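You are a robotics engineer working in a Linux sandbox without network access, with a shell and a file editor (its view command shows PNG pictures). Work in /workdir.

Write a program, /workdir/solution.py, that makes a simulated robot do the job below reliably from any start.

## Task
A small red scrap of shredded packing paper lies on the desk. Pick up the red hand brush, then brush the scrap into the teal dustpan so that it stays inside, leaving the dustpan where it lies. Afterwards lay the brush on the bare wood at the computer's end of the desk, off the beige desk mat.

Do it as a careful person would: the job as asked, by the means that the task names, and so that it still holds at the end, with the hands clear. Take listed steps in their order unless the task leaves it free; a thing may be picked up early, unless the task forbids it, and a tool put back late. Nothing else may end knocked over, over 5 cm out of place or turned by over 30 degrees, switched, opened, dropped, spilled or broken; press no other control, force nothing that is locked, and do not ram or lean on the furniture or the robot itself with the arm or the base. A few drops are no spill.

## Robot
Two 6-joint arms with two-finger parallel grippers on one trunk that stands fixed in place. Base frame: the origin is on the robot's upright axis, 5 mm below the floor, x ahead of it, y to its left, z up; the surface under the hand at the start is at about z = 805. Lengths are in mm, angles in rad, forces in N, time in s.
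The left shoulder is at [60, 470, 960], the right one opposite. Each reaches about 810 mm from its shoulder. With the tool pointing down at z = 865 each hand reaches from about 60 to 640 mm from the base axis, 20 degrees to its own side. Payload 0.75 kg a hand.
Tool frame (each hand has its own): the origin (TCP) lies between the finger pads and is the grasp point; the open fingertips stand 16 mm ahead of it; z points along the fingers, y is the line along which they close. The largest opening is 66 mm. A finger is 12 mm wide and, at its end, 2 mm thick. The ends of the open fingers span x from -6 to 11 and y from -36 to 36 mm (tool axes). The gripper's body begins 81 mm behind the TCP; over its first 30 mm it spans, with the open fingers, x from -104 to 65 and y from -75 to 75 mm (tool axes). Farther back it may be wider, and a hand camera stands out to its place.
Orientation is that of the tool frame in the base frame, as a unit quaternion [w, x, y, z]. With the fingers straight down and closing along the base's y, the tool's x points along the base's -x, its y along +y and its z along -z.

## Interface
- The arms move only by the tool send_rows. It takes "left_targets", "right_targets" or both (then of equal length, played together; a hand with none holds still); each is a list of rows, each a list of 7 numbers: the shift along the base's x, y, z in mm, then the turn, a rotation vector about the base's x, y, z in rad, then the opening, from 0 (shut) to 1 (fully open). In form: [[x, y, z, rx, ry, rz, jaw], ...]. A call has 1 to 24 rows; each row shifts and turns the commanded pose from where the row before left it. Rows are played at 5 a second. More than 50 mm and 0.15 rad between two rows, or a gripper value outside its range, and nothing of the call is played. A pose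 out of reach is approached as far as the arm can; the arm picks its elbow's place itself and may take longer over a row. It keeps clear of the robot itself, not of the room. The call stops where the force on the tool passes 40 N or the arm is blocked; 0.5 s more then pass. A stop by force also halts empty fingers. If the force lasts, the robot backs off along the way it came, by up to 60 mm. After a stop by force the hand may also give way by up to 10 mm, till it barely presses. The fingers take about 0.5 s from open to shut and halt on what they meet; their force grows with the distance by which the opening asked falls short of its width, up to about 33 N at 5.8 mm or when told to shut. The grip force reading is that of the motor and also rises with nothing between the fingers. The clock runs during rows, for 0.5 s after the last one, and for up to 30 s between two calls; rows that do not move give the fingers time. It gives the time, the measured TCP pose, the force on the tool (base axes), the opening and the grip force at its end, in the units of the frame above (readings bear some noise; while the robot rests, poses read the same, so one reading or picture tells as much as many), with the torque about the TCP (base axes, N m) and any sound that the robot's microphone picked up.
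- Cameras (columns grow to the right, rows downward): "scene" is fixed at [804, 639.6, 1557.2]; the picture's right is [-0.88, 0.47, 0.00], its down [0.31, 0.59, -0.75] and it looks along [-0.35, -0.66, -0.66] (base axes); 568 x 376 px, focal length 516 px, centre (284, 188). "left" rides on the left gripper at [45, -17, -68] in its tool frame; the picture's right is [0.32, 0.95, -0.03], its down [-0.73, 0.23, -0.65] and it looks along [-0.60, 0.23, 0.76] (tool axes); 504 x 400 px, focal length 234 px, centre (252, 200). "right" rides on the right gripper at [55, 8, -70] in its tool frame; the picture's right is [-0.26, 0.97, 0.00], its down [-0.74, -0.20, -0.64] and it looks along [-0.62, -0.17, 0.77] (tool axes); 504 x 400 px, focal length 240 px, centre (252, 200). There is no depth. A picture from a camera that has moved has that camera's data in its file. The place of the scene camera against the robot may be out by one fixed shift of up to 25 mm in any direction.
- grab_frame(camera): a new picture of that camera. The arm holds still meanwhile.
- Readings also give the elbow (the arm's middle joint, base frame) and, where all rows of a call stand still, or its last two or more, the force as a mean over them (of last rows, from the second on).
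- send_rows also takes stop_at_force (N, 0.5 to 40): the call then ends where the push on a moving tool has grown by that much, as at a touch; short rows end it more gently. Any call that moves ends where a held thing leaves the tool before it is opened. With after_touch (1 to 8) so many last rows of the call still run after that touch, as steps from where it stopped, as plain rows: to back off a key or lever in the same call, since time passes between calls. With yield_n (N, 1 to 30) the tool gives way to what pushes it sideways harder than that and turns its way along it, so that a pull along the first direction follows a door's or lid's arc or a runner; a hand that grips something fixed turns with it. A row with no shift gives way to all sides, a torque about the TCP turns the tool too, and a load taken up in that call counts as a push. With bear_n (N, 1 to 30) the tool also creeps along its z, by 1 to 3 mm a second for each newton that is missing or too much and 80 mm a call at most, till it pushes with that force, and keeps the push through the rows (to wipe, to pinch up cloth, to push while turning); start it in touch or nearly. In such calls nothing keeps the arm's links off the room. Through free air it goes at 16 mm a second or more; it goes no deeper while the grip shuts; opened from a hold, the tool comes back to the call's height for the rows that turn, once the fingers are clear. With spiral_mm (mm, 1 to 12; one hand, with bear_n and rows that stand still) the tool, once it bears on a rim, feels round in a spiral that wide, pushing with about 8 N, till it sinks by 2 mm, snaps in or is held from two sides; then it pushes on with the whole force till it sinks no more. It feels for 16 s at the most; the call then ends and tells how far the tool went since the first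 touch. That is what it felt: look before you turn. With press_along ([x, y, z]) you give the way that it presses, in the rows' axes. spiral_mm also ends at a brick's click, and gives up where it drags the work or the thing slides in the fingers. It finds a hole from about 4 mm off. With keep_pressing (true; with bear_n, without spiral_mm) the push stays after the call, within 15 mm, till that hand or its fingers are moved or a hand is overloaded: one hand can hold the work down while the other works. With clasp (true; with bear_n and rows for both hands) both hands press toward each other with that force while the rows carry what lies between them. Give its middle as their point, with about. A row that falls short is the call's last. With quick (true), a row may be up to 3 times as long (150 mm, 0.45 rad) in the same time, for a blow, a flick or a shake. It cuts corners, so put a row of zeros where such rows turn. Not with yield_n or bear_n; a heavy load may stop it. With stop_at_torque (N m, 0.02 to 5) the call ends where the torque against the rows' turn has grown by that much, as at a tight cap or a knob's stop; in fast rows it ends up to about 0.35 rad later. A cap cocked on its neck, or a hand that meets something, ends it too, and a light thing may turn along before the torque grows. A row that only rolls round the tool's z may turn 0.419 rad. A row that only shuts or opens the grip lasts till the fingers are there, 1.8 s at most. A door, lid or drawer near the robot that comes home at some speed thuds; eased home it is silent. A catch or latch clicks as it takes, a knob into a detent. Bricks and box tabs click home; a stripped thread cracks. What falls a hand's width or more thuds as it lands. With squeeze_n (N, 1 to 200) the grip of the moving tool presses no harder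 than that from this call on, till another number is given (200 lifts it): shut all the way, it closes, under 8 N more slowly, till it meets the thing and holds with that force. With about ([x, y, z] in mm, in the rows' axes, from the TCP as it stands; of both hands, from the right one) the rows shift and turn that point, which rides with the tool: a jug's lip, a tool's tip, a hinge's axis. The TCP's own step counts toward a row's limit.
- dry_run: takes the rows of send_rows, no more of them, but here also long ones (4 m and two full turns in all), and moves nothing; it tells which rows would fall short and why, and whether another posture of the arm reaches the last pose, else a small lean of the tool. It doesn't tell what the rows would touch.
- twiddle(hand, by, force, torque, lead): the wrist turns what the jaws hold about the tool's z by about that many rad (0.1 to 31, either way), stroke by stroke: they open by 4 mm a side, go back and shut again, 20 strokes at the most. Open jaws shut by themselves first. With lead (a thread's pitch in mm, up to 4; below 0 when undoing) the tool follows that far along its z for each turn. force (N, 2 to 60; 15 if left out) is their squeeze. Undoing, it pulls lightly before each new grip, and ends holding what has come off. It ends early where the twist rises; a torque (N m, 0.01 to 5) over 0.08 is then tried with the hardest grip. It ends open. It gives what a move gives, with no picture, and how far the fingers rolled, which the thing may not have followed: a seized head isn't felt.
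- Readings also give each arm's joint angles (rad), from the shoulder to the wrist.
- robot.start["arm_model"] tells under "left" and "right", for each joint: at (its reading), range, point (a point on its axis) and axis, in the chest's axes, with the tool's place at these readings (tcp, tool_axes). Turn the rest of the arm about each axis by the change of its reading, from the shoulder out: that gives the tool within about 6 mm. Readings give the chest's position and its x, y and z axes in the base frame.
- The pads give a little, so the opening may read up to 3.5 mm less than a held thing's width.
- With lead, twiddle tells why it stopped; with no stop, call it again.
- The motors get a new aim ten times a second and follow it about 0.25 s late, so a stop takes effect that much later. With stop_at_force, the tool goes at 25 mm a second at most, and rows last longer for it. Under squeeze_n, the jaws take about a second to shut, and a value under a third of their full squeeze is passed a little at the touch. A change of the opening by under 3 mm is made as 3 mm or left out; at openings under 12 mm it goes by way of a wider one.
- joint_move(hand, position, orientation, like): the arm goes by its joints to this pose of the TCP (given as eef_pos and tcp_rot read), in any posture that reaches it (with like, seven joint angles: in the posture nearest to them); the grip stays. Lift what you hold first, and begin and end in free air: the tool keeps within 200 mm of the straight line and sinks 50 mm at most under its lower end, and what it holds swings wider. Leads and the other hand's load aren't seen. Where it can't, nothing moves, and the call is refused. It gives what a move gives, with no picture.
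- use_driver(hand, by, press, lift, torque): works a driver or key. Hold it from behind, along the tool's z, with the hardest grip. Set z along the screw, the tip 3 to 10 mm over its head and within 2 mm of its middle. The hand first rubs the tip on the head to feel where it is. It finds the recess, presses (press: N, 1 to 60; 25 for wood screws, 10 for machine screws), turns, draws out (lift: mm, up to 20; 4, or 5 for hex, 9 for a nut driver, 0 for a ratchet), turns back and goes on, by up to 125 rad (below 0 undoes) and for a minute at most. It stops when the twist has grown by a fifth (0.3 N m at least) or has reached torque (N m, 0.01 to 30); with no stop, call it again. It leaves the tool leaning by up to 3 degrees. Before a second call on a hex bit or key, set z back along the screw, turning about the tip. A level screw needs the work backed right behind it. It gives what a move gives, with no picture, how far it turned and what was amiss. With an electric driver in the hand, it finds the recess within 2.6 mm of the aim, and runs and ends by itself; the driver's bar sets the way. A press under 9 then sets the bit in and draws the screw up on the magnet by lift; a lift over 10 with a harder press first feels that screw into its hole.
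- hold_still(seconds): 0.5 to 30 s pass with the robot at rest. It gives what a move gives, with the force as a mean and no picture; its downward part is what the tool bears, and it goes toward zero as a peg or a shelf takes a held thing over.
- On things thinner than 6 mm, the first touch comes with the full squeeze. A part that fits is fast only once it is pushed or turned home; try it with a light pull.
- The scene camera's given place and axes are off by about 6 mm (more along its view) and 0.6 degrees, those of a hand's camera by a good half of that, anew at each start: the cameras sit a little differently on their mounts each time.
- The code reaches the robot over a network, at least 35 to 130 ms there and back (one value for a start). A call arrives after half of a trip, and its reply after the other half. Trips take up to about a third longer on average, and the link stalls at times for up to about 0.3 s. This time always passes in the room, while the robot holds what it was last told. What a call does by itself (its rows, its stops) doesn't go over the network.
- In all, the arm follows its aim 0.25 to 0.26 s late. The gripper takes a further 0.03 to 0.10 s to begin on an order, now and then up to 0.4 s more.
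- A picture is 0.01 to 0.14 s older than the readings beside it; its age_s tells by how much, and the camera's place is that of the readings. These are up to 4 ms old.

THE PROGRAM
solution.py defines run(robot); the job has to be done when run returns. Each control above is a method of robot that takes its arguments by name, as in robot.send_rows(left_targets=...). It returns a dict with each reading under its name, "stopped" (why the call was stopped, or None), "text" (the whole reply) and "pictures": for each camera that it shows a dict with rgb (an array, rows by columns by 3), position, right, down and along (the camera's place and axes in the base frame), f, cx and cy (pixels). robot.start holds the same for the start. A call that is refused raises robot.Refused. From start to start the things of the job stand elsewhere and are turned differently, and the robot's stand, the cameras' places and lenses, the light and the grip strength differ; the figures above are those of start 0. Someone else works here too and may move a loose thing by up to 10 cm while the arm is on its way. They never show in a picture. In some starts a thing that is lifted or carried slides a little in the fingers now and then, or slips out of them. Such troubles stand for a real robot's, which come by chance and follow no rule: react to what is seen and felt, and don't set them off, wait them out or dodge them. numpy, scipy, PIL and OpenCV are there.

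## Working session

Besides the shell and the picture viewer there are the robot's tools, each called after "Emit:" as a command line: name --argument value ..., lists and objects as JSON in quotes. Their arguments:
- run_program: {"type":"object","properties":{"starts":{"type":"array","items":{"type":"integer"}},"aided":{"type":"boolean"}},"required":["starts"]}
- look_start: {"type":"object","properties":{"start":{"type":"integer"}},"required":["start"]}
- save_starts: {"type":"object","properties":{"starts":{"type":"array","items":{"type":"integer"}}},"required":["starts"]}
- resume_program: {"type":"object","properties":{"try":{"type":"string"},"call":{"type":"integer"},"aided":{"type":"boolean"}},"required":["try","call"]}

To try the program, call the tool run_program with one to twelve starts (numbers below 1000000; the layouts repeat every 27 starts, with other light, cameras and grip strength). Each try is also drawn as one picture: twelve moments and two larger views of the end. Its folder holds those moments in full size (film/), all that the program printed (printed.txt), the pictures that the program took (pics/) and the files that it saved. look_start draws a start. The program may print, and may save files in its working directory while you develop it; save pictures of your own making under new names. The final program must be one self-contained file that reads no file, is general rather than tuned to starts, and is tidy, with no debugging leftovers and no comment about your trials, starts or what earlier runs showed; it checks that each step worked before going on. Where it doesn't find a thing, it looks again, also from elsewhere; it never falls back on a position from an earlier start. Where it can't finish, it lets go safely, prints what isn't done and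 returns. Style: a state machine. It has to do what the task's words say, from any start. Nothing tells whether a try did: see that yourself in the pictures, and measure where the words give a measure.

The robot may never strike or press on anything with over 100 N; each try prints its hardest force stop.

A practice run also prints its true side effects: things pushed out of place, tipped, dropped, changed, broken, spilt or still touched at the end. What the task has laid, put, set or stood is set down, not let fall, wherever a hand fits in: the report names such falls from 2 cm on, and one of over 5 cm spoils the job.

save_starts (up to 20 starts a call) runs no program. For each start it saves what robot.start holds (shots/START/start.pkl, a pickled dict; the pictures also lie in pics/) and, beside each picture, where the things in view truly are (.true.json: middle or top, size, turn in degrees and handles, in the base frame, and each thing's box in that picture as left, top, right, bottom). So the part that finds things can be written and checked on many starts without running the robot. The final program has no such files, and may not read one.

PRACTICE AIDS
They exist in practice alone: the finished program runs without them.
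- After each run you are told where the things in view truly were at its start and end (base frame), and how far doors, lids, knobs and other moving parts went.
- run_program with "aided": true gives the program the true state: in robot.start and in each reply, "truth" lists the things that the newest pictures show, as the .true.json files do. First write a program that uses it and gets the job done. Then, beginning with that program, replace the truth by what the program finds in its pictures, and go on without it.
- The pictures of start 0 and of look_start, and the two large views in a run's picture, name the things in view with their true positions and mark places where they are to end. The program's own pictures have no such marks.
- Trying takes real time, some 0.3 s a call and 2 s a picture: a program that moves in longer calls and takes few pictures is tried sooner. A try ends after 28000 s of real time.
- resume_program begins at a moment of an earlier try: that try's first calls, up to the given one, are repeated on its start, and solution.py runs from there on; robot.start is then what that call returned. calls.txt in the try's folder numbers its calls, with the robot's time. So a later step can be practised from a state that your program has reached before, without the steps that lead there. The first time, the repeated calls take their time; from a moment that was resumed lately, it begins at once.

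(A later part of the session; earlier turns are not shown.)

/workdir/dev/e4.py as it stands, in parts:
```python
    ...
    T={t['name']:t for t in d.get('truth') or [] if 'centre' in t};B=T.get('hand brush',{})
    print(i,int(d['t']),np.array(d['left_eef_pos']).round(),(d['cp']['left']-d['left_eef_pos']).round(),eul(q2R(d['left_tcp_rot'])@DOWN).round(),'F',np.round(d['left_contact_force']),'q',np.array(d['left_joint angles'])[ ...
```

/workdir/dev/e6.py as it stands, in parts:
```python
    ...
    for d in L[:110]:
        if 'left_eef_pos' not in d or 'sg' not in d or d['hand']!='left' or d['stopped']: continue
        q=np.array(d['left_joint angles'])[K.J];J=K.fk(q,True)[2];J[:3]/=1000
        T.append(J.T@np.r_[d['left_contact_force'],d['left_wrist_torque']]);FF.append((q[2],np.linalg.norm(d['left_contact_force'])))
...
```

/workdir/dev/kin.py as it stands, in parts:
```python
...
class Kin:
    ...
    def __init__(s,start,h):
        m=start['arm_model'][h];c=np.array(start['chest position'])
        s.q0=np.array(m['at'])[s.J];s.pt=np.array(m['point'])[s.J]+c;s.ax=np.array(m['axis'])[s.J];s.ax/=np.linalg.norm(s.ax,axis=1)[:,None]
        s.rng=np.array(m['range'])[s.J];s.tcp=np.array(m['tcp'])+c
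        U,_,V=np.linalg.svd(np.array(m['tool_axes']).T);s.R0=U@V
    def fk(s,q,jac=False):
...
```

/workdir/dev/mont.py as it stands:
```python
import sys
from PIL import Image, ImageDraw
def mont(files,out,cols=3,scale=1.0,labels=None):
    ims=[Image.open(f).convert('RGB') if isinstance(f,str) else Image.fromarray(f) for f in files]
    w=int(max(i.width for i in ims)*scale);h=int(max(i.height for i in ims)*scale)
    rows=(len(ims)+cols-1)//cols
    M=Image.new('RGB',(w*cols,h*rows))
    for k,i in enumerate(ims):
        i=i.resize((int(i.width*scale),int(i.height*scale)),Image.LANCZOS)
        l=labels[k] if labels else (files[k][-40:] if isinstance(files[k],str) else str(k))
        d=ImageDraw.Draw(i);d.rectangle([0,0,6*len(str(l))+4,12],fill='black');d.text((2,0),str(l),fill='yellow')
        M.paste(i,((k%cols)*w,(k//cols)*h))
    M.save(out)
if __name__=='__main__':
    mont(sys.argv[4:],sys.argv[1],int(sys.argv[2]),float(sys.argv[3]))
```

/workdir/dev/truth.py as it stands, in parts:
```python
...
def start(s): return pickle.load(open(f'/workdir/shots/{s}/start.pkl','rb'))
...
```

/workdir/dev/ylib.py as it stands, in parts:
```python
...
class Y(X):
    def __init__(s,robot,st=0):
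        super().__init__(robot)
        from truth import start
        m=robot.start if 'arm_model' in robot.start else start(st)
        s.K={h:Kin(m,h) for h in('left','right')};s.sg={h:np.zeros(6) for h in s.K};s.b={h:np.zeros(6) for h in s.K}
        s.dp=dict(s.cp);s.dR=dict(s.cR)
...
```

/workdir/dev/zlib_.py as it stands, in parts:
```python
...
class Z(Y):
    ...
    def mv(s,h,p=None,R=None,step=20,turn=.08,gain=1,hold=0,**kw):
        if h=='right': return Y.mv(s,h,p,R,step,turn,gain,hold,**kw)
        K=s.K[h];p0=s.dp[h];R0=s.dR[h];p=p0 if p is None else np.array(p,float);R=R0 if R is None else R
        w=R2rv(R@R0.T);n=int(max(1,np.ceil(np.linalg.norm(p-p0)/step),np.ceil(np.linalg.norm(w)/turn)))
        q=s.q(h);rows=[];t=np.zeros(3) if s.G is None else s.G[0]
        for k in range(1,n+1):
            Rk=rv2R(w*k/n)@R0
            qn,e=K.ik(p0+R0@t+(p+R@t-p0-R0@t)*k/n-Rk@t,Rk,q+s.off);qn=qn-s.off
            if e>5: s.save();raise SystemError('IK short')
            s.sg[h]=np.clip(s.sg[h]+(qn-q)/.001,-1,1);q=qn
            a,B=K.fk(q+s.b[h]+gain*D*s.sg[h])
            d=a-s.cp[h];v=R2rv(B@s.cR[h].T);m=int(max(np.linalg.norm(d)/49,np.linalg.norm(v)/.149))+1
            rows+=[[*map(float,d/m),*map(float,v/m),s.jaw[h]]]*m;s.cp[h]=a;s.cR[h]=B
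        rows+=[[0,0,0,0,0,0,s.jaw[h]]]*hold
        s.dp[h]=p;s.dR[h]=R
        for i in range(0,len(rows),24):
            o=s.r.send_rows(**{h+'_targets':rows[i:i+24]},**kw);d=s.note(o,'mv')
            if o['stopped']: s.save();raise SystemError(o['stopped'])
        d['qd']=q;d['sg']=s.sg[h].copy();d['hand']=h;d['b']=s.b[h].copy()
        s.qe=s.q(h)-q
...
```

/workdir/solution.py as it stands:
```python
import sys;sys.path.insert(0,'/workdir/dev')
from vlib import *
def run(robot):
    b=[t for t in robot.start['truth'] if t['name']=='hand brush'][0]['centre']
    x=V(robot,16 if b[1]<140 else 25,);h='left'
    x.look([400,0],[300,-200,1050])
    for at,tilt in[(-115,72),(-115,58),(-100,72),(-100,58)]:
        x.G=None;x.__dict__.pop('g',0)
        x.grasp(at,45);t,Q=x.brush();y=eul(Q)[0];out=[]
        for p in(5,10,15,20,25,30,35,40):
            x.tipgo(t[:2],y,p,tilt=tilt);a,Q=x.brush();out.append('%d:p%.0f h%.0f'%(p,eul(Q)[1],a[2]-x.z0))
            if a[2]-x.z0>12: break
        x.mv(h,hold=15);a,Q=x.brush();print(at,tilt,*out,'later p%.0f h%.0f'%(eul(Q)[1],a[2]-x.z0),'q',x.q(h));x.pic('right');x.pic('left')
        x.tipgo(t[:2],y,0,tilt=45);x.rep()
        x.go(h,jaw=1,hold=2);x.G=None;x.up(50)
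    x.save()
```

View /workdir/dev/m.png

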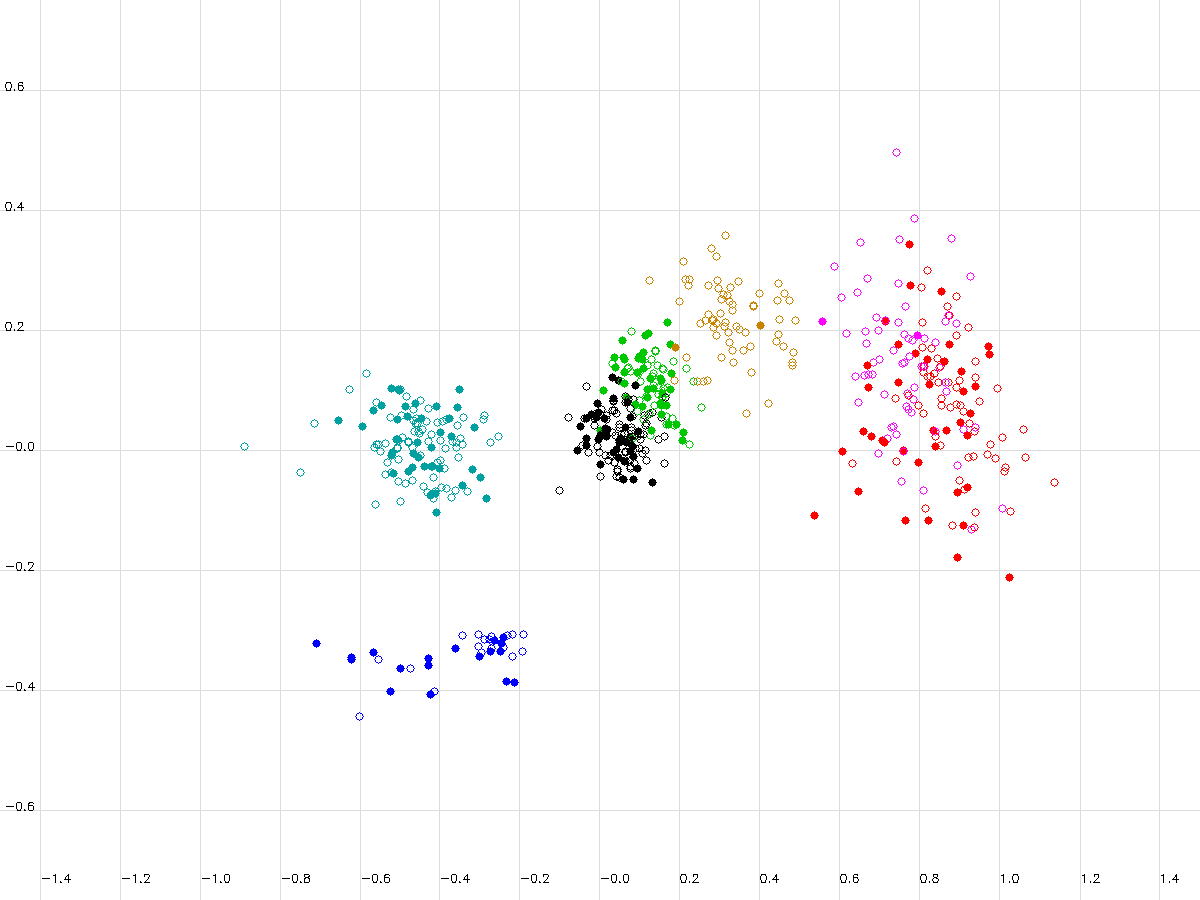

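```bash
mkdir -p /workdir/src && cd /workdir
cat > src/00_head.py <<'E'
"""Brush a scrap of paper into a dustpan, then lay the brush on the bare wood.

The left hand works the brush and the right hand carries the camera that watches it.
Held by the end of its handle, the brush hinges between the finger pads, so its front
bristles stay on the desk under their own weight. Every picture of the dustpan and the
brush also refines the calibration of the arms and cameras. Lengths are in mm; angles
are in rad, except for those of the brush and of the plans, which are in degrees.
"""
import heapq
from dataclasses import dataclass

import cv2
import numpy as np
from scipy import ndimage
from scipy.spatial.transform import Rotation


class Trouble(Exception):
    """A step did not work."""


# ---------------------------------------------------------------- geometry

DOWN = np.diag([-1.0, 1.0, -1.0])


def frame(rotation, position):
    out = np.eye(4)
    out[:3, :3], out[:3, 3] = rotation, position
    return out


def nudge(step):
    """The frame of a shift and a rotation vector."""
    return frame(cv2.Rodrigues(np.array(step[3:], float))[0], step[:3])


def turn_of(rotation):
    return Rotation.from_matrix(rotation).as_rotvec()


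def difference(goal, start):
    """The shift and turn, in base axes, that lead from one frame to another."""
    return np.r_[goal[:3, 3] - start[:3, 3], turn_of(goal[:3, :3] @ start[:3, :3].T)]


def advance(start, step):
    return frame(nudge(step)[:3, :3] @ start[:3, :3], start[:3, 3] + step[:3])


def raised(pose, height):
    return frame(pose[:3, :3], pose[:3, 3] + [0, 0, height])


def apply(pose, points):
    return np.asarray(points) @ pose[:3, :3].T + pose[:3, 3]


def attitude(heading, pitch=0.0, lean=0.0):
    """Rotations by a heading, then a lean about that heading, then a nose-down pitch."""
    angles = np.stack(np.broadcast_arrays(heading, lean, pitch), -1)
    matrices = Rotation.from_euler("ZXY", angles.reshape(-1, 3), degrees=True).as_matrix()
    return matrices.reshape(*angles.shape[:-1], 3, 3)


def direction(degrees):
    return np.stack([np.cos(np.radians(degrees)), np.sin(np.radians(degrees))], -1)


def bearing(vector):
    return np.degrees(np.arctan2(vector[1], vector[0]))


def wrap(degrees):
    return (degrees + 180) % 360 - 180


def length(vectors):
    return np.linalg.norm(vectors, axis=-1)


E
cat > src/10_arm.py <<'E'
# ---------------------------------------------------------------- arms

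class Arm:
    """One arm's kinematics and its motion, with an allowance for the joints' friction."""

    JOINTS = [0, 1, 3, 4, 5, 6]
    PLAY = np.array([0.003, 0.021, 0.009, 0.006, 0.007, 0.003])
    WRIST = 200.0

    def __init__(self, robot, hand):
        self.robot, self.hand = robot, hand
        model = robot.start["arm_model"][hand]
        chest = np.array(robot.start["chest position"])
        self.zero = np.array(model["at"])[self.JOINTS]
        self.limits = np.array(model["range"])[self.JOINTS]
        self.points = np.array(model["point"])[self.JOINTS] + chest
        axes = np.array(model["axis"])[self.JOINTS]
        self.axes = axes / length(axes)[:, None]
        tool_axes = Rotation.from_matrix(np.array(model["tool_axes"]).T).as_matrix()
        self.tool = frame(tool_axes, model["tcp"] + chest)
        self.shoulder = self.points[1]
        self.bias = np.zeros(6)
        self.trend = np.zeros(6)
        self.jaw = 1.0
        self.read(robot.start)
        self.command = self.measured
        self.aim = self.joints

    def read(self, reply):
        w, x, y, z = reply[self.hand + "_tcp_rot"]
        rotation = Rotation.from_quat([x, y, z, w]).as_matrix()
        self.measured = frame(rotation, reply[self.hand + "_eef_pos"])
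        angles = np.array(reply[self.hand + "_joint angles"])[self.JOINTS]
        self.joints = self.inverse(self.measured, angles)[0]
        self.width = reply[self.hand + "_grip_width"]

    def links(self, joints):
        poses = [np.eye(4)]
        for axis, point, angle in zip(self.axes, self.points, joints - self.zero):
            rotation = cv2.Rodrigues(axis * angle)[0]
            poses.append(poses[-1] @ frame(rotation, point - rotation @ point))
        return poses

    def forward(self, joints):
        return self.links(joints)[-1] @ self.tool

    def inverse(self, goal, joints):
        """The joint angles near the given ones that reach a pose, and the remaining error."""
        weight = np.repeat([1.0, self.WRIST], 3)
        for _ in range(60):
            links = self.links(joints)
            pose = links[-1] @ self.tool
            error = difference(goal, pose) * weight
            if length(error) < 0.01:
                break
            axes = np.array([link[:3, :3] @ axis for link, axis in zip(links, self.axes)])
            points = np.array([apply(link, point) for link, point in zip(links, self.points)])
            slope = np.hstack([np.cross(axes, pose[:3, 3] - points), axes]) * weight
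            step = np.linalg.solve(slope @ slope.T + 4 * np.eye(6), slope @ error)
            joints = np.clip(joints + step / max(1, np.abs(step).max() / 0.3), *self.limits.T)
        return joints, length(error)

    def send(self, rows, **options):
        for first in range(0, len(rows), 24):
            batch = [[*map(float, row), self.jaw] for row in rows[first:first + 24]]
            reply = self.robot.send_rows(**{self.hand + "_targets": batch}, **options)
            self.read(reply)
            if reply["stopped"]:
                self.command, self.aim = self.measured, self.joints
                raise Trouble(reply["stopped"])

    def follow(self, path, **options):
        """Run through joint angles, and learn from where the joints come to rest."""
        rows = []
        for joints in path:
            self.trend = np.clip(self.trend + (joints - self.aim) / 0.001, -1, 1)
            command = self.forward(joints + self.bias + self.PLAY * self.trend)
            step = difference(command, self.command)
            parts = int(max(length(step[:3]) / 49, length(step[3:]) / 0.149)) + 1
            rows += [step / parts] * parts
            self.command, self.aim = command, joints
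        self.send(rows, **options)
        self.bias -= 0.5 * np.clip(self.joints - self.aim, -0.04, 0.04)

    def set_jaw(self, opening):
        self.jaw = float(opening)
        self.send(np.zeros((3, 6)))


E
cat > src/20_view.py <<'E'
# ---------------------------------------------------------------- pictures

def loft(sections, chamfer):
    """The corners of a convex part, from its sections (x, half width, bottom, top)."""
    flat = 1 - chamfer
    ring = {(a * y, b * z) for y, z in ((1, flat), (flat, 1)) for a in (-1, 1) for b in (-1, 1)}
    return np.array([[x, y * half, (low + high + z * (high - low)) / 2]
                     for x, half, low, high in sections for y, z in sorted(ring)], float)


# The dustpan's origin is the middle of its lip, and x leads into it.
# The brush's origin, its tip, is the front edge of its bristles, and x leads ahead.
SHAPES = {
    "pan": [("teal", loft([(0, 122, 0, 2), (140, 114, 0, 55), (205, 110, 0, 60)], 0)),
            ("teal", loft([(205, 13, 38, 62), (330, 11, 40, 58), (343, 4, 45, 53)], 0.55)),
            ("dark", loft([(0, 120, 0, 1), (40, 117, 0, 7)], 0))],
    "brush": [("red", loft([(4, 13, 52, 68), (-60, 18, 52, 70), (-148, 17, 52, 70)], 0.3)),
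              ("red", loft([(-135, 11, 54, 74), (-266, 11, 54, 72), (-280, 4, 58, 68)], 0.5))],
}


class View:
    """A picture, split into the colours that matter."""

    def __init__(self, camera, picture, arms):
        self.camera = camera
        self.joints = {hand: arm.joints for hand, arm in arms.items()}
        axes = np.array([picture["right"], picture["down"], picture["along"]]).T
        self.mount = frame(Rotation.from_matrix(axes).as_matrix(), picture["position"])
        if camera in arms:
            self.mount = np.linalg.inv(arms[camera].measured) @ self.mount
        self.focal = picture["f"]
        self.centre = np.array([picture["cx"], picture["cy"]]) - 0.5
        rgb = cv2.GaussianBlur(np.asarray(picture["rgb"], np.float32), (0, 0), 0.7)
        value = rgb.max(2)
        grey = (value < 0.45 * np.percentile(value, 85)) & (np.ptp(rgb, axis=2) < 0.25 * value)
        if grey.sum() > 2000:
            cast = rgb[grey].mean(0)
            rgb *= cast.mean() / cast
        self.rgb = rgb
        self.white = np.percentile(rgb.max(2), 85)
        logs = np.log(rgb + 8)
        self.red, self.yellow = logs[..., 0] - logs[..., 1], logs[..., 1] - logs[..., 2]
        self.masks = {
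            "teal": (self.red < -0.16) & (self.yellow > -0.1 + 0.2 * self.red),
            "red": self.red - 0.5 * np.maximum(self.yellow, 0) > 0.36,
            "dark": (rgb.max(2) < 0.52 * self.white) & (np.abs(self.red) < 0.16),
        }
        self.outlines = {colour: self.outline(mask) for colour, mask in self.masks.items()}

    def project(self, points):
        """The pixels of points in the camera's frame."""
        return self.centre + self.focal * points[..., :2] / np.maximum(points[..., 2:], 10)

    def on_plane(self, camera, pixels, height):
        """Where the rays through pixels meet a level plane."""
        flat = (np.asarray(pixels, float) - self.centre) / self.focal
        rays = flat @ camera[:3, :2].T + camera[:3, 2]
        return camera[:2, 3] + rays[..., :2] * (height - camera[2, 3]) / np.minimum(rays[..., 2:], -0.05)

    @staticmethod
    def sample(image, pixels):
        pixels = pixels.astype(np.float32)
        return cv2.remap(image.astype(np.float32), pixels[..., 0], pixels[..., 1], cv2.INTER_LINEAR)

    def outline(self, mask):
        """Points and outward normals where a mask borders on something bright."""
        contours = cv2.findContours(mask.astype(np.uint8), cv2.RETR_LIST, cv2.CHAIN_APPROX_NONE)[0]
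        kept = [contour[::2, 0] for contour in contours if len(contour) > 50]
        if not kept:
            return np.zeros((0, 2)), np.zeros((0, 2))
        points = np.vstack(kept)
        slope = np.stack(np.gradient(cv2.GaussianBlur(mask.astype(np.float32), (0, 0), 1.5))[::-1], -1)
        normals = -slope[points[:, 1], points[:, 0]]
        normals /= length(normals)[:, None] + 1e-6
        offsets = np.linspace(-2, 3, 11)
        profile = self.sample(self.rgb, points[:, None] + offsets[:, None] * normals[:, None])
        inner, outer = profile[:, :1], profile[:, -1:]
        contrast = ((outer - inner) ** 2).sum(2)
        share = np.clip(((profile - inner) * (outer - inner)).sum(2) / (contrast + 1), 0, 1)
        points = points + normals * (3.25 - 0.5 * share.sum(1))[:, None]
        clear = (outer.max((1, 2)) > 0.52 * self.white) & (contrast[:, 0] > (0.2 * self.white) ** 2)
        return points[clear], normals[clear]

    def silhouette(self, shape, pose):
        image = np.zeros(self.red.shape, np.uint8)
        for _, corners in shape:
            cv2.fillConvexPoly(image, cv2.convexHull(self.project(apply(pose, corners)).round().astype(np.int32)), 1)
        return image

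    def match(self, shape, colour, pose):
        """Pair each outline point with the nearest edge of a shape that faces the same way.

        Gives the distances to those edges, their parts across the edges, and how those
        parts change with a step of the shape.
        """
        points, normals = self.outlines[colour]
        hulls = [corners[cv2.convexHull(self.project(apply(pose, corners)).astype(np.float32),
                                        returnPoints=False)[:, 0]]
                 for part_colour, corners in shape if part_colour == colour]
        starts = apply(pose, np.vstack(hulls))
        ends = apply(pose, np.vstack([np.roll(hull, -1, 0) for hull in hulls]))
        edges = self.project(ends) - self.project(starts)
        outward = edges[:, ::-1] * [1, -1] / (length(edges)[:, None] + 1e-6)
        offset = points[:, None] - self.project(starts)
        along = np.clip((offset * edges).sum(2) / (length(edges) ** 2 + 1e-6), 0, 1)
        distance = length(offset - along[..., None] * edges) + 1e3 * (normals @ outward.T < 0.8)
        each, nearest = np.arange(len(points)), distance.argmin(1)
        starts, ends, outward = starts[nearest], ends[nearest], outward[nearest]
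        share = along[each, nearest, None]
        share = share * starts[:, 2:] / (share * starts[:, 2:] + (1 - share) * ends[:, 2:])
        spots = starts + share * (ends - starts)
        depth = np.maximum(spots[:, 2:], 10)
        pull = (np.c_[outward, -(outward * spots[:, :2] / depth).sum(1)] * self.focal / depth) @ pose[:3, :3]
        slope = np.c_[pull, np.cross(apply(np.linalg.inv(pose), spots), pull)]
        return distance[each, nearest], (offset[each, nearest] * outward).sum(1), slope

    def fit(self, shape, pose, spread):
        """Fit a shape to the outlines, from a pose in the camera's frame with that covariance."""
        step, stiffness = np.zeros(6), np.linalg.inv(spread)
        colour = shape[0][0]
        for gate in (45, 35, 25, 18, 12, 8, 6, 4, 3, 3):
            information, force = np.zeros((6, 6)), -stiffness @ step
            for each in {part[0] for part in shape} if gate <= 6 else [colour]:
                distance, error, slope = self.match(shape, each, pose @ nudge(step))
                weight = np.maximum(1 - (distance / gate) ** 2, 0) ** 2 / max(2.0, gate / 3) ** 2
                information += slope.T * weight @ slope
                force += slope.T * weight @ error
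            step = step + np.linalg.solve(information + stiffness, force)
        pose = pose @ nudge(step)
        hits = (self.match(shape, colour, pose)[0] < 2).sum()
        zone = cv2.dilate(self.silhouette(shape, pose), np.ones((25, 25), np.uint8))
        nearby = self.sample(zone, self.outlines[colour][0][None]).sum() if hits else 1
        hull = cv2.convexHull(self.project(apply(pose, np.vstack([part[1] for part in shape]))).astype(np.float32))
        return Fit(step, information, hits, hits / max(nearby, 1), 2.2 * hits / cv2.arcLength(hull, True),
                   np.sqrt(step @ stiffness @ step))


@dataclass
class Fit:
    step: np.ndarray
    information: np.ndarray
    hits: int           # outline points that lie on the shape
    agreement: float    # their share of the outline points round about
    coverage: float     # the share of the shape's outline that they cover
    surprise: float     # the step, in standard deviations

    @property
    def good(self):
        return self.hits >= 30 and self.agreement > 0.6 and self.surprise < 7


E
cat > dev/build.py <<'E'
import glob,sys,shutil
src=''.join(open(f).read() for f in sorted(glob.glob('/workdir/src/*.py')))
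open('/workdir/dev/sweep.py','w').write(src)
if 'final' in sys.argv: open('/workdir/solution.py','w').write(src)
elif 'dev' in sys.argv: open('/workdir/solution.py','w').write(src+open('/workdir/dev/hook.py').read())
E
python dev/build.py
cat > dev/rl.py <<'E'
"replay logs"
import sys,pickle;sys.path.insert(0,'/workdir/dev')
import sweep
from sweep import *
from mont import mont
np.set_printoptions(precision=1,suppress=True,linewidth=200)
class Rb: pass
def things(d):
    tr=d.get('truth') or []
    if isinstance(tr,dict): tr=tr['things']
    return {t['name']+('_top' if 'top' in t else ''):t for t in tr}
def load(run):
    L=pickle.load(open(f'/workdir/runs/{run}/log.pkl','rb'));st=int(run.split('start')[1])
    r=Rb();r.start=L[0];arms={h:Arm(r,h) for h in('left','right')};V=[];T={}
    for d in L:
        T.update(things(d))
        if 'left_eef_pos' in d: last=d
        pics={d['cam']:d['pic']} if 'pic' in d else d.get('pictures') or {}
        for c,p in pics.items():
            for a in arms.values(): a.read(last)
            v=View(c,p,arms);v.T=dict(T);v.raw=p['rgb'];v.width=last['left_grip_width'];V.append(v)
    return arms,V
def true_pan(T):
    P=T['dustpan'];z=T['standing desk right end_top']['top'][2];return frame(attitude(P['yaw']+180),[*(P['centre'][:2]+171.5*direction(P['yaw'])),z])
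def true_brush(T):
    B=T['hand brush'];return frame(attitude(B['yaw']),[*(B['centre'][:2]+138*direction(B['yaw'])),B['centre'][2]-39])
def draw(v,poses):
    im=cv2.resize(v.raw,None,fx=2,fy=2)
    for c,col in(('teal',(0,255,0)),('red',(255,255,0))):
        for p in v.outlines[c][0]: cv2.circle(im,tuple((p*2+.5).round().astype(int)),1,col,-1)
    for n,P in poses.items():
        for c,k in SHAPES[n]: cv2.polylines(im,[cv2.convexHull((v.project(apply(P,k))*2+.5).round().astype(np.int32))],True,(255,0,255),1)
    return im
E
cat > dev/shape.py <<'E'
from rl import *
from scipy.optimize import least_squares
D=[load('011_start%d'%s) for s in(0,3,16,25)]
D=[(a,[v for v in V if v.width>60 and v.camera!='scene']) for a,V in D]
sec0=np.array([(0,122,0,2),(140,114,0,55),(205,110,0,60),(205,13,38,62),(330,11,40,58),(343,4,45,53),(0,120,0,1),(40,117,0,7),(4,13,52,68),(-60,18,52,70),(-148,17,52,70),(-135,11,54,74),(-266,11,54,72),(-280,4,58,68)],float)
def shapes(s):
    s=s.reshape(-1,4)+sec0
    return {'pan':[('teal',loft(s[:3],0)),('teal',loft(s[3:6],.55)),('dark',loft(s[6:8],0))],'brush':[('red',loft(s[8:11],.3)),('red',loft(s[11:],.5))]}
sig=np.r_[[.02,.02,.02,.04,.04,.03]*2,[2,2,2,.004,.004,.004]*2,.4,.4,.005,.4,.4,.005]
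def poses(a,v,x):
    k=0 if v.camera=='left' else 6
    C=np.linalg.inv(a[v.camera].forward(v.joints[v.camera]+x[k:k+6])@v.mount@nudge(x[12+k:18+k]))
    return {'pan':C@true_pan(v.T)@nudge([x[24],x[25]-170*x[26],0,0,0,x[26]]),'brush':C@true_brush(v.T)@nudge([x[27],x[28]+138*x[29],0,0,0,x[29]])}
def res(a,V,x,S):
    out=[v.match(S[n],c,P[n])[:2] for v in V for P in[poses(a,v,x)] for n,c in(('pan','teal'),('pan','dark'),('brush','red'))]
    return np.concatenate([o[0] for o in out]),np.concatenate([o[1] for o in out]),np.concatenate([np.full(len(o[0]),i%3) for i,o in enumerate(out)])
X=[np.zeros(30) for d in D];s=np.zeros(sec0.size);ns=len(s)
for gate in(50,40,30,20,12,8,6,5,4,3,3):
    fs=gate<=8;H=np.zeros((ns+120,)*2);g=np.zeros(ns+120);rep=[]
    for i,(a,V) in enumerate(D):
        S=shapes(s);d,e,k=res(a,V,X[i],S);w=np.maximum(1-(d/gate)**2,0)**2/4*((k!=1)|(gate<=6));J=np.zeros((len(e),ns+120))
        for j in range(30):
            x=X[i].copy();x[j]+=sig[j]*1e-3;J[:,ns+30*i+j]=(res(a,V,x,S)[1]-e)/1e-3
        if fs:
            for j in range(ns):
                t=s.copy();t[j]+=.02;J[:,j]=(res(a,V,X[i],shapes(t))[1]-e)/.02
        w[(np.abs(J[:,:ns]).max(1)>6)|(np.abs(J).max(1)>100)]=0
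        H+=J.T*w@J;g-=J.T*w@e;rep.append((int((d<gate).sum()),round(float(np.sqrt((w*e*e).sum()/w.sum())),2)))
    pr=np.r_[np.full(ns,1/9),np.ones(120)];cur=np.r_[s,np.concatenate([x/sig for x in X])]
    st=np.linalg.solve(H+np.diag(pr),g-pr*cur);s+=st[:ns]
    for i in range(4): X[i]+=st[ns+30*i:ns+30*i+30]*sig
    print(gate,rep)
print(s.reshape(-1,4)+sec0)
for x in X: print((x[:12]*1000).round(),(x[12:]/sig[12:]))
SHAPES.update(shapes(s));a,V=D[2]
mont([draw(v,poses(a,v,X[2])) for v in[V[i] for i in(1,2,3,5,7,9)]],'/workdir/dev/m.png',3,.66)
E
cd dev && time python shape.py
```

```text
50 [(5348, 8.35), (4989, 7.31), (5440, 9.84), (5550, 10.27)]
40 [(5290, 3.39), (4871, 3.44), (5233, 3.88), (5251, 3.74)]
30 [(5205, 2.95), (4772, 3.1), (5038, 3.55), (5038, 3.23)]
20 [(5143, 2.54), (4693, 2.92), (4882, 3.16), (4818, 2.98)]
12 [(5094, 2.21), (4649, 2.52), (4760, 2.48), (4705, 2.5)]
8 [(4956, 1.82), (4525, 2.07), (4255, 1.91), (4452, 2.0)]
6 [(4830, 1.45), (4602, 1.19), (4681, 1.19), (4618, 1.1)]
5 [(4950, 0.86), (4590, 0.79), (4670, 0.67), (4625, 0.65)]
4 [(4878, 0.67), (4563, 0.71), (4646, 0.59), (4603, 0.57)]
3 [(4776, 0.55), (4498, 0.6), (4573, 0.53), (4471, 0.49)]
3 [(4757, 0.52), (4390, 0.54), (4565, 0.52), (4463, 0.47)]
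[[   2.   121.8    0.2    1.7]
 [ 155.9  122.     0.6   46.8]
 [ 215.2  121.9    0.9   49.4]
 [ 206.3   12.    32.2   52.6]
 [ 333.2    9.8   44.5   62.3]
 [ 341.     3.7   51.5   54.8]
 [   0.5  121.2    2.4    2.3]
 [  45.5  121.1    6.6    7.7]
 [   0.6   13.3   46.5   59.5]
 [ -40.7   17.    45.5   60.4]
 [-157.3   17.4   47.2   58.7]
 [-136.7   11.6   48.9   69.2]
 [-265.     9.6   56.4   78.6]
 [-279.1    7.3   62.9   70.7]]
[ 12.  -7.   9. -49.   2.  13.   8.   0.   5. -22.  -5.  16.] [ 1.4  2.2  1.   2.4 -0.2 -0.3  0.5 -0.8 -1.1  1.1 -0.2 -0.2 -2.2  1.2  0.3 -0.  -1.1 -1.6]
[-12.   5.  -3.  19.  34. -16. -18.  -2.  -3.  55.   8. -31.] [ 2.1  2.6 -1.5 -0.3  1.7  1.  -0.6 -1.  -2.  -1.5 -0.1 -0.2 -0.6 -1.   1.9 -0.3 -3.3  0.6]
[ 11.   8. -19. -45.  31. -15.  -8.   3.  -7.  15.  22. -45.] [ 1.2  2.3  2.8  2.5  0.1 -0.1  0.4  1.7  0.   0.5  1.2  0.7  3.8  1.1  0.5  1.  -0.6  0.5]
[-24.   6.  -9.  28.  65.   4.   5.  -1.   4.  -5.  -6. -28.] [ 1.   1.4 -0.1  1.1 -0.1 -0.2  0.5  1.4  2.6 -1.7  0.3  0.1  0.6 -1.6  0.4 -0.3 -3.4 -0.3]
real	1m3.242s
user	1m7.302s
sys	0m0.754s
```

```bash
cd /workdir/dev && python - <<'E'
import re
s=open('shape.py').read()
s=re.sub(r"sec0=np.array\(.*\n","sec0=np.array([(1,122,0,2),(156,122,0,47),(215,122,0,49),(206,12,32,53),(333,10,44,62),(342,4,51,56),(0,121,1,2),(45,121,7,8),(4,13,46,60),(-40,17,45,60),(-153,17.5,47,59),(-133,11.5,49,69),(-263,10,56,78),(-278,7,63,71)],float)\n",s)
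s=s.replace("np.full(ns,1/9)","np.full(ns,1/25)").replace("(50,40,30,20,12,8,6,5,4,3,3)","(50,40,30,15,8,6,5,4,3,3,3,3)").replace(".4,.4,.005,.4,.4,.005",".2,.2,.004,.2,.2,.004")
open('shape.py','w').write(s)
E
python shape.py | tail -20
```

```text
3 [(4753, 0.47), (4356, 0.5), (4565, 0.52), (4452, 0.48)]
3 [(4751, 0.45), (4349, 0.5), (4568, 0.53), (4448, 0.48)]
[[  10.5  121.6   -1.1    3.7]
 [ 163.   122.1   -0.7   47. ]
 [ 215.2  121.9   -0.1   47.9]
 [ 206.2   12.    31.    51.2]
 [ 333.5    9.8   43.4   61.3]
 [ 341.1    3.1   51.5   53.3]
 [   0.1  121.5    1.1    1.3]
 [  45.3  120.4    5.5    6.4]
 [   1.    13.    45.4   58.1]
 [ -34.5   17.    44.3   58.9]
 [-157.7   17.5   45.9   57. ]
 [-133.1   11.5   47.5   67.3]
 [-256.9    9.8   54.3   76.9]
 [-277.5    8.9   62.4   71.1]]
[ 12.  -3.   9. -48.   1.  11.   7.   2.   5. -22.  -7.  15.] [ 1.6  2.   0.7  1.9 -0.1 -0.3  0.4 -0.8 -1.   1.2 -0.2 -0.2 -1.9  0.7  0.5 -0.1  0.4 -2.3]
[-14.   3.   0.  19.  30. -19. -19.  -1.  -3.  56.   7. -31.] [ 2.1  2.7 -0.9  0.   1.7  0.9 -0.6 -1.1 -1.9 -1.6 -0.1 -0.2 -1.4 -0.1  2.1 -0.1 -3.   0.4]
[  9.   8. -17. -45.  29. -15.  -8.   4.  -5.  14.  18. -45.] [ 1.2  2.   3.1  2.5  0.1 -0.1  0.3  1.9  0.2  0.8  1.3  0.8  3.4  0.7  0.8  0.3  0.3  1. ]
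[-25.   7.  -7.  29.  62.   1.   4.   0.   5.  -5.  -8. -28.] [ 1.3  1.6  0.3  1.3 -0.1 -0.2  0.5  1.4  2.7 -1.7  0.3  0.2  0.  -0.8  0.3  0.  -2.3 -0.6]
```

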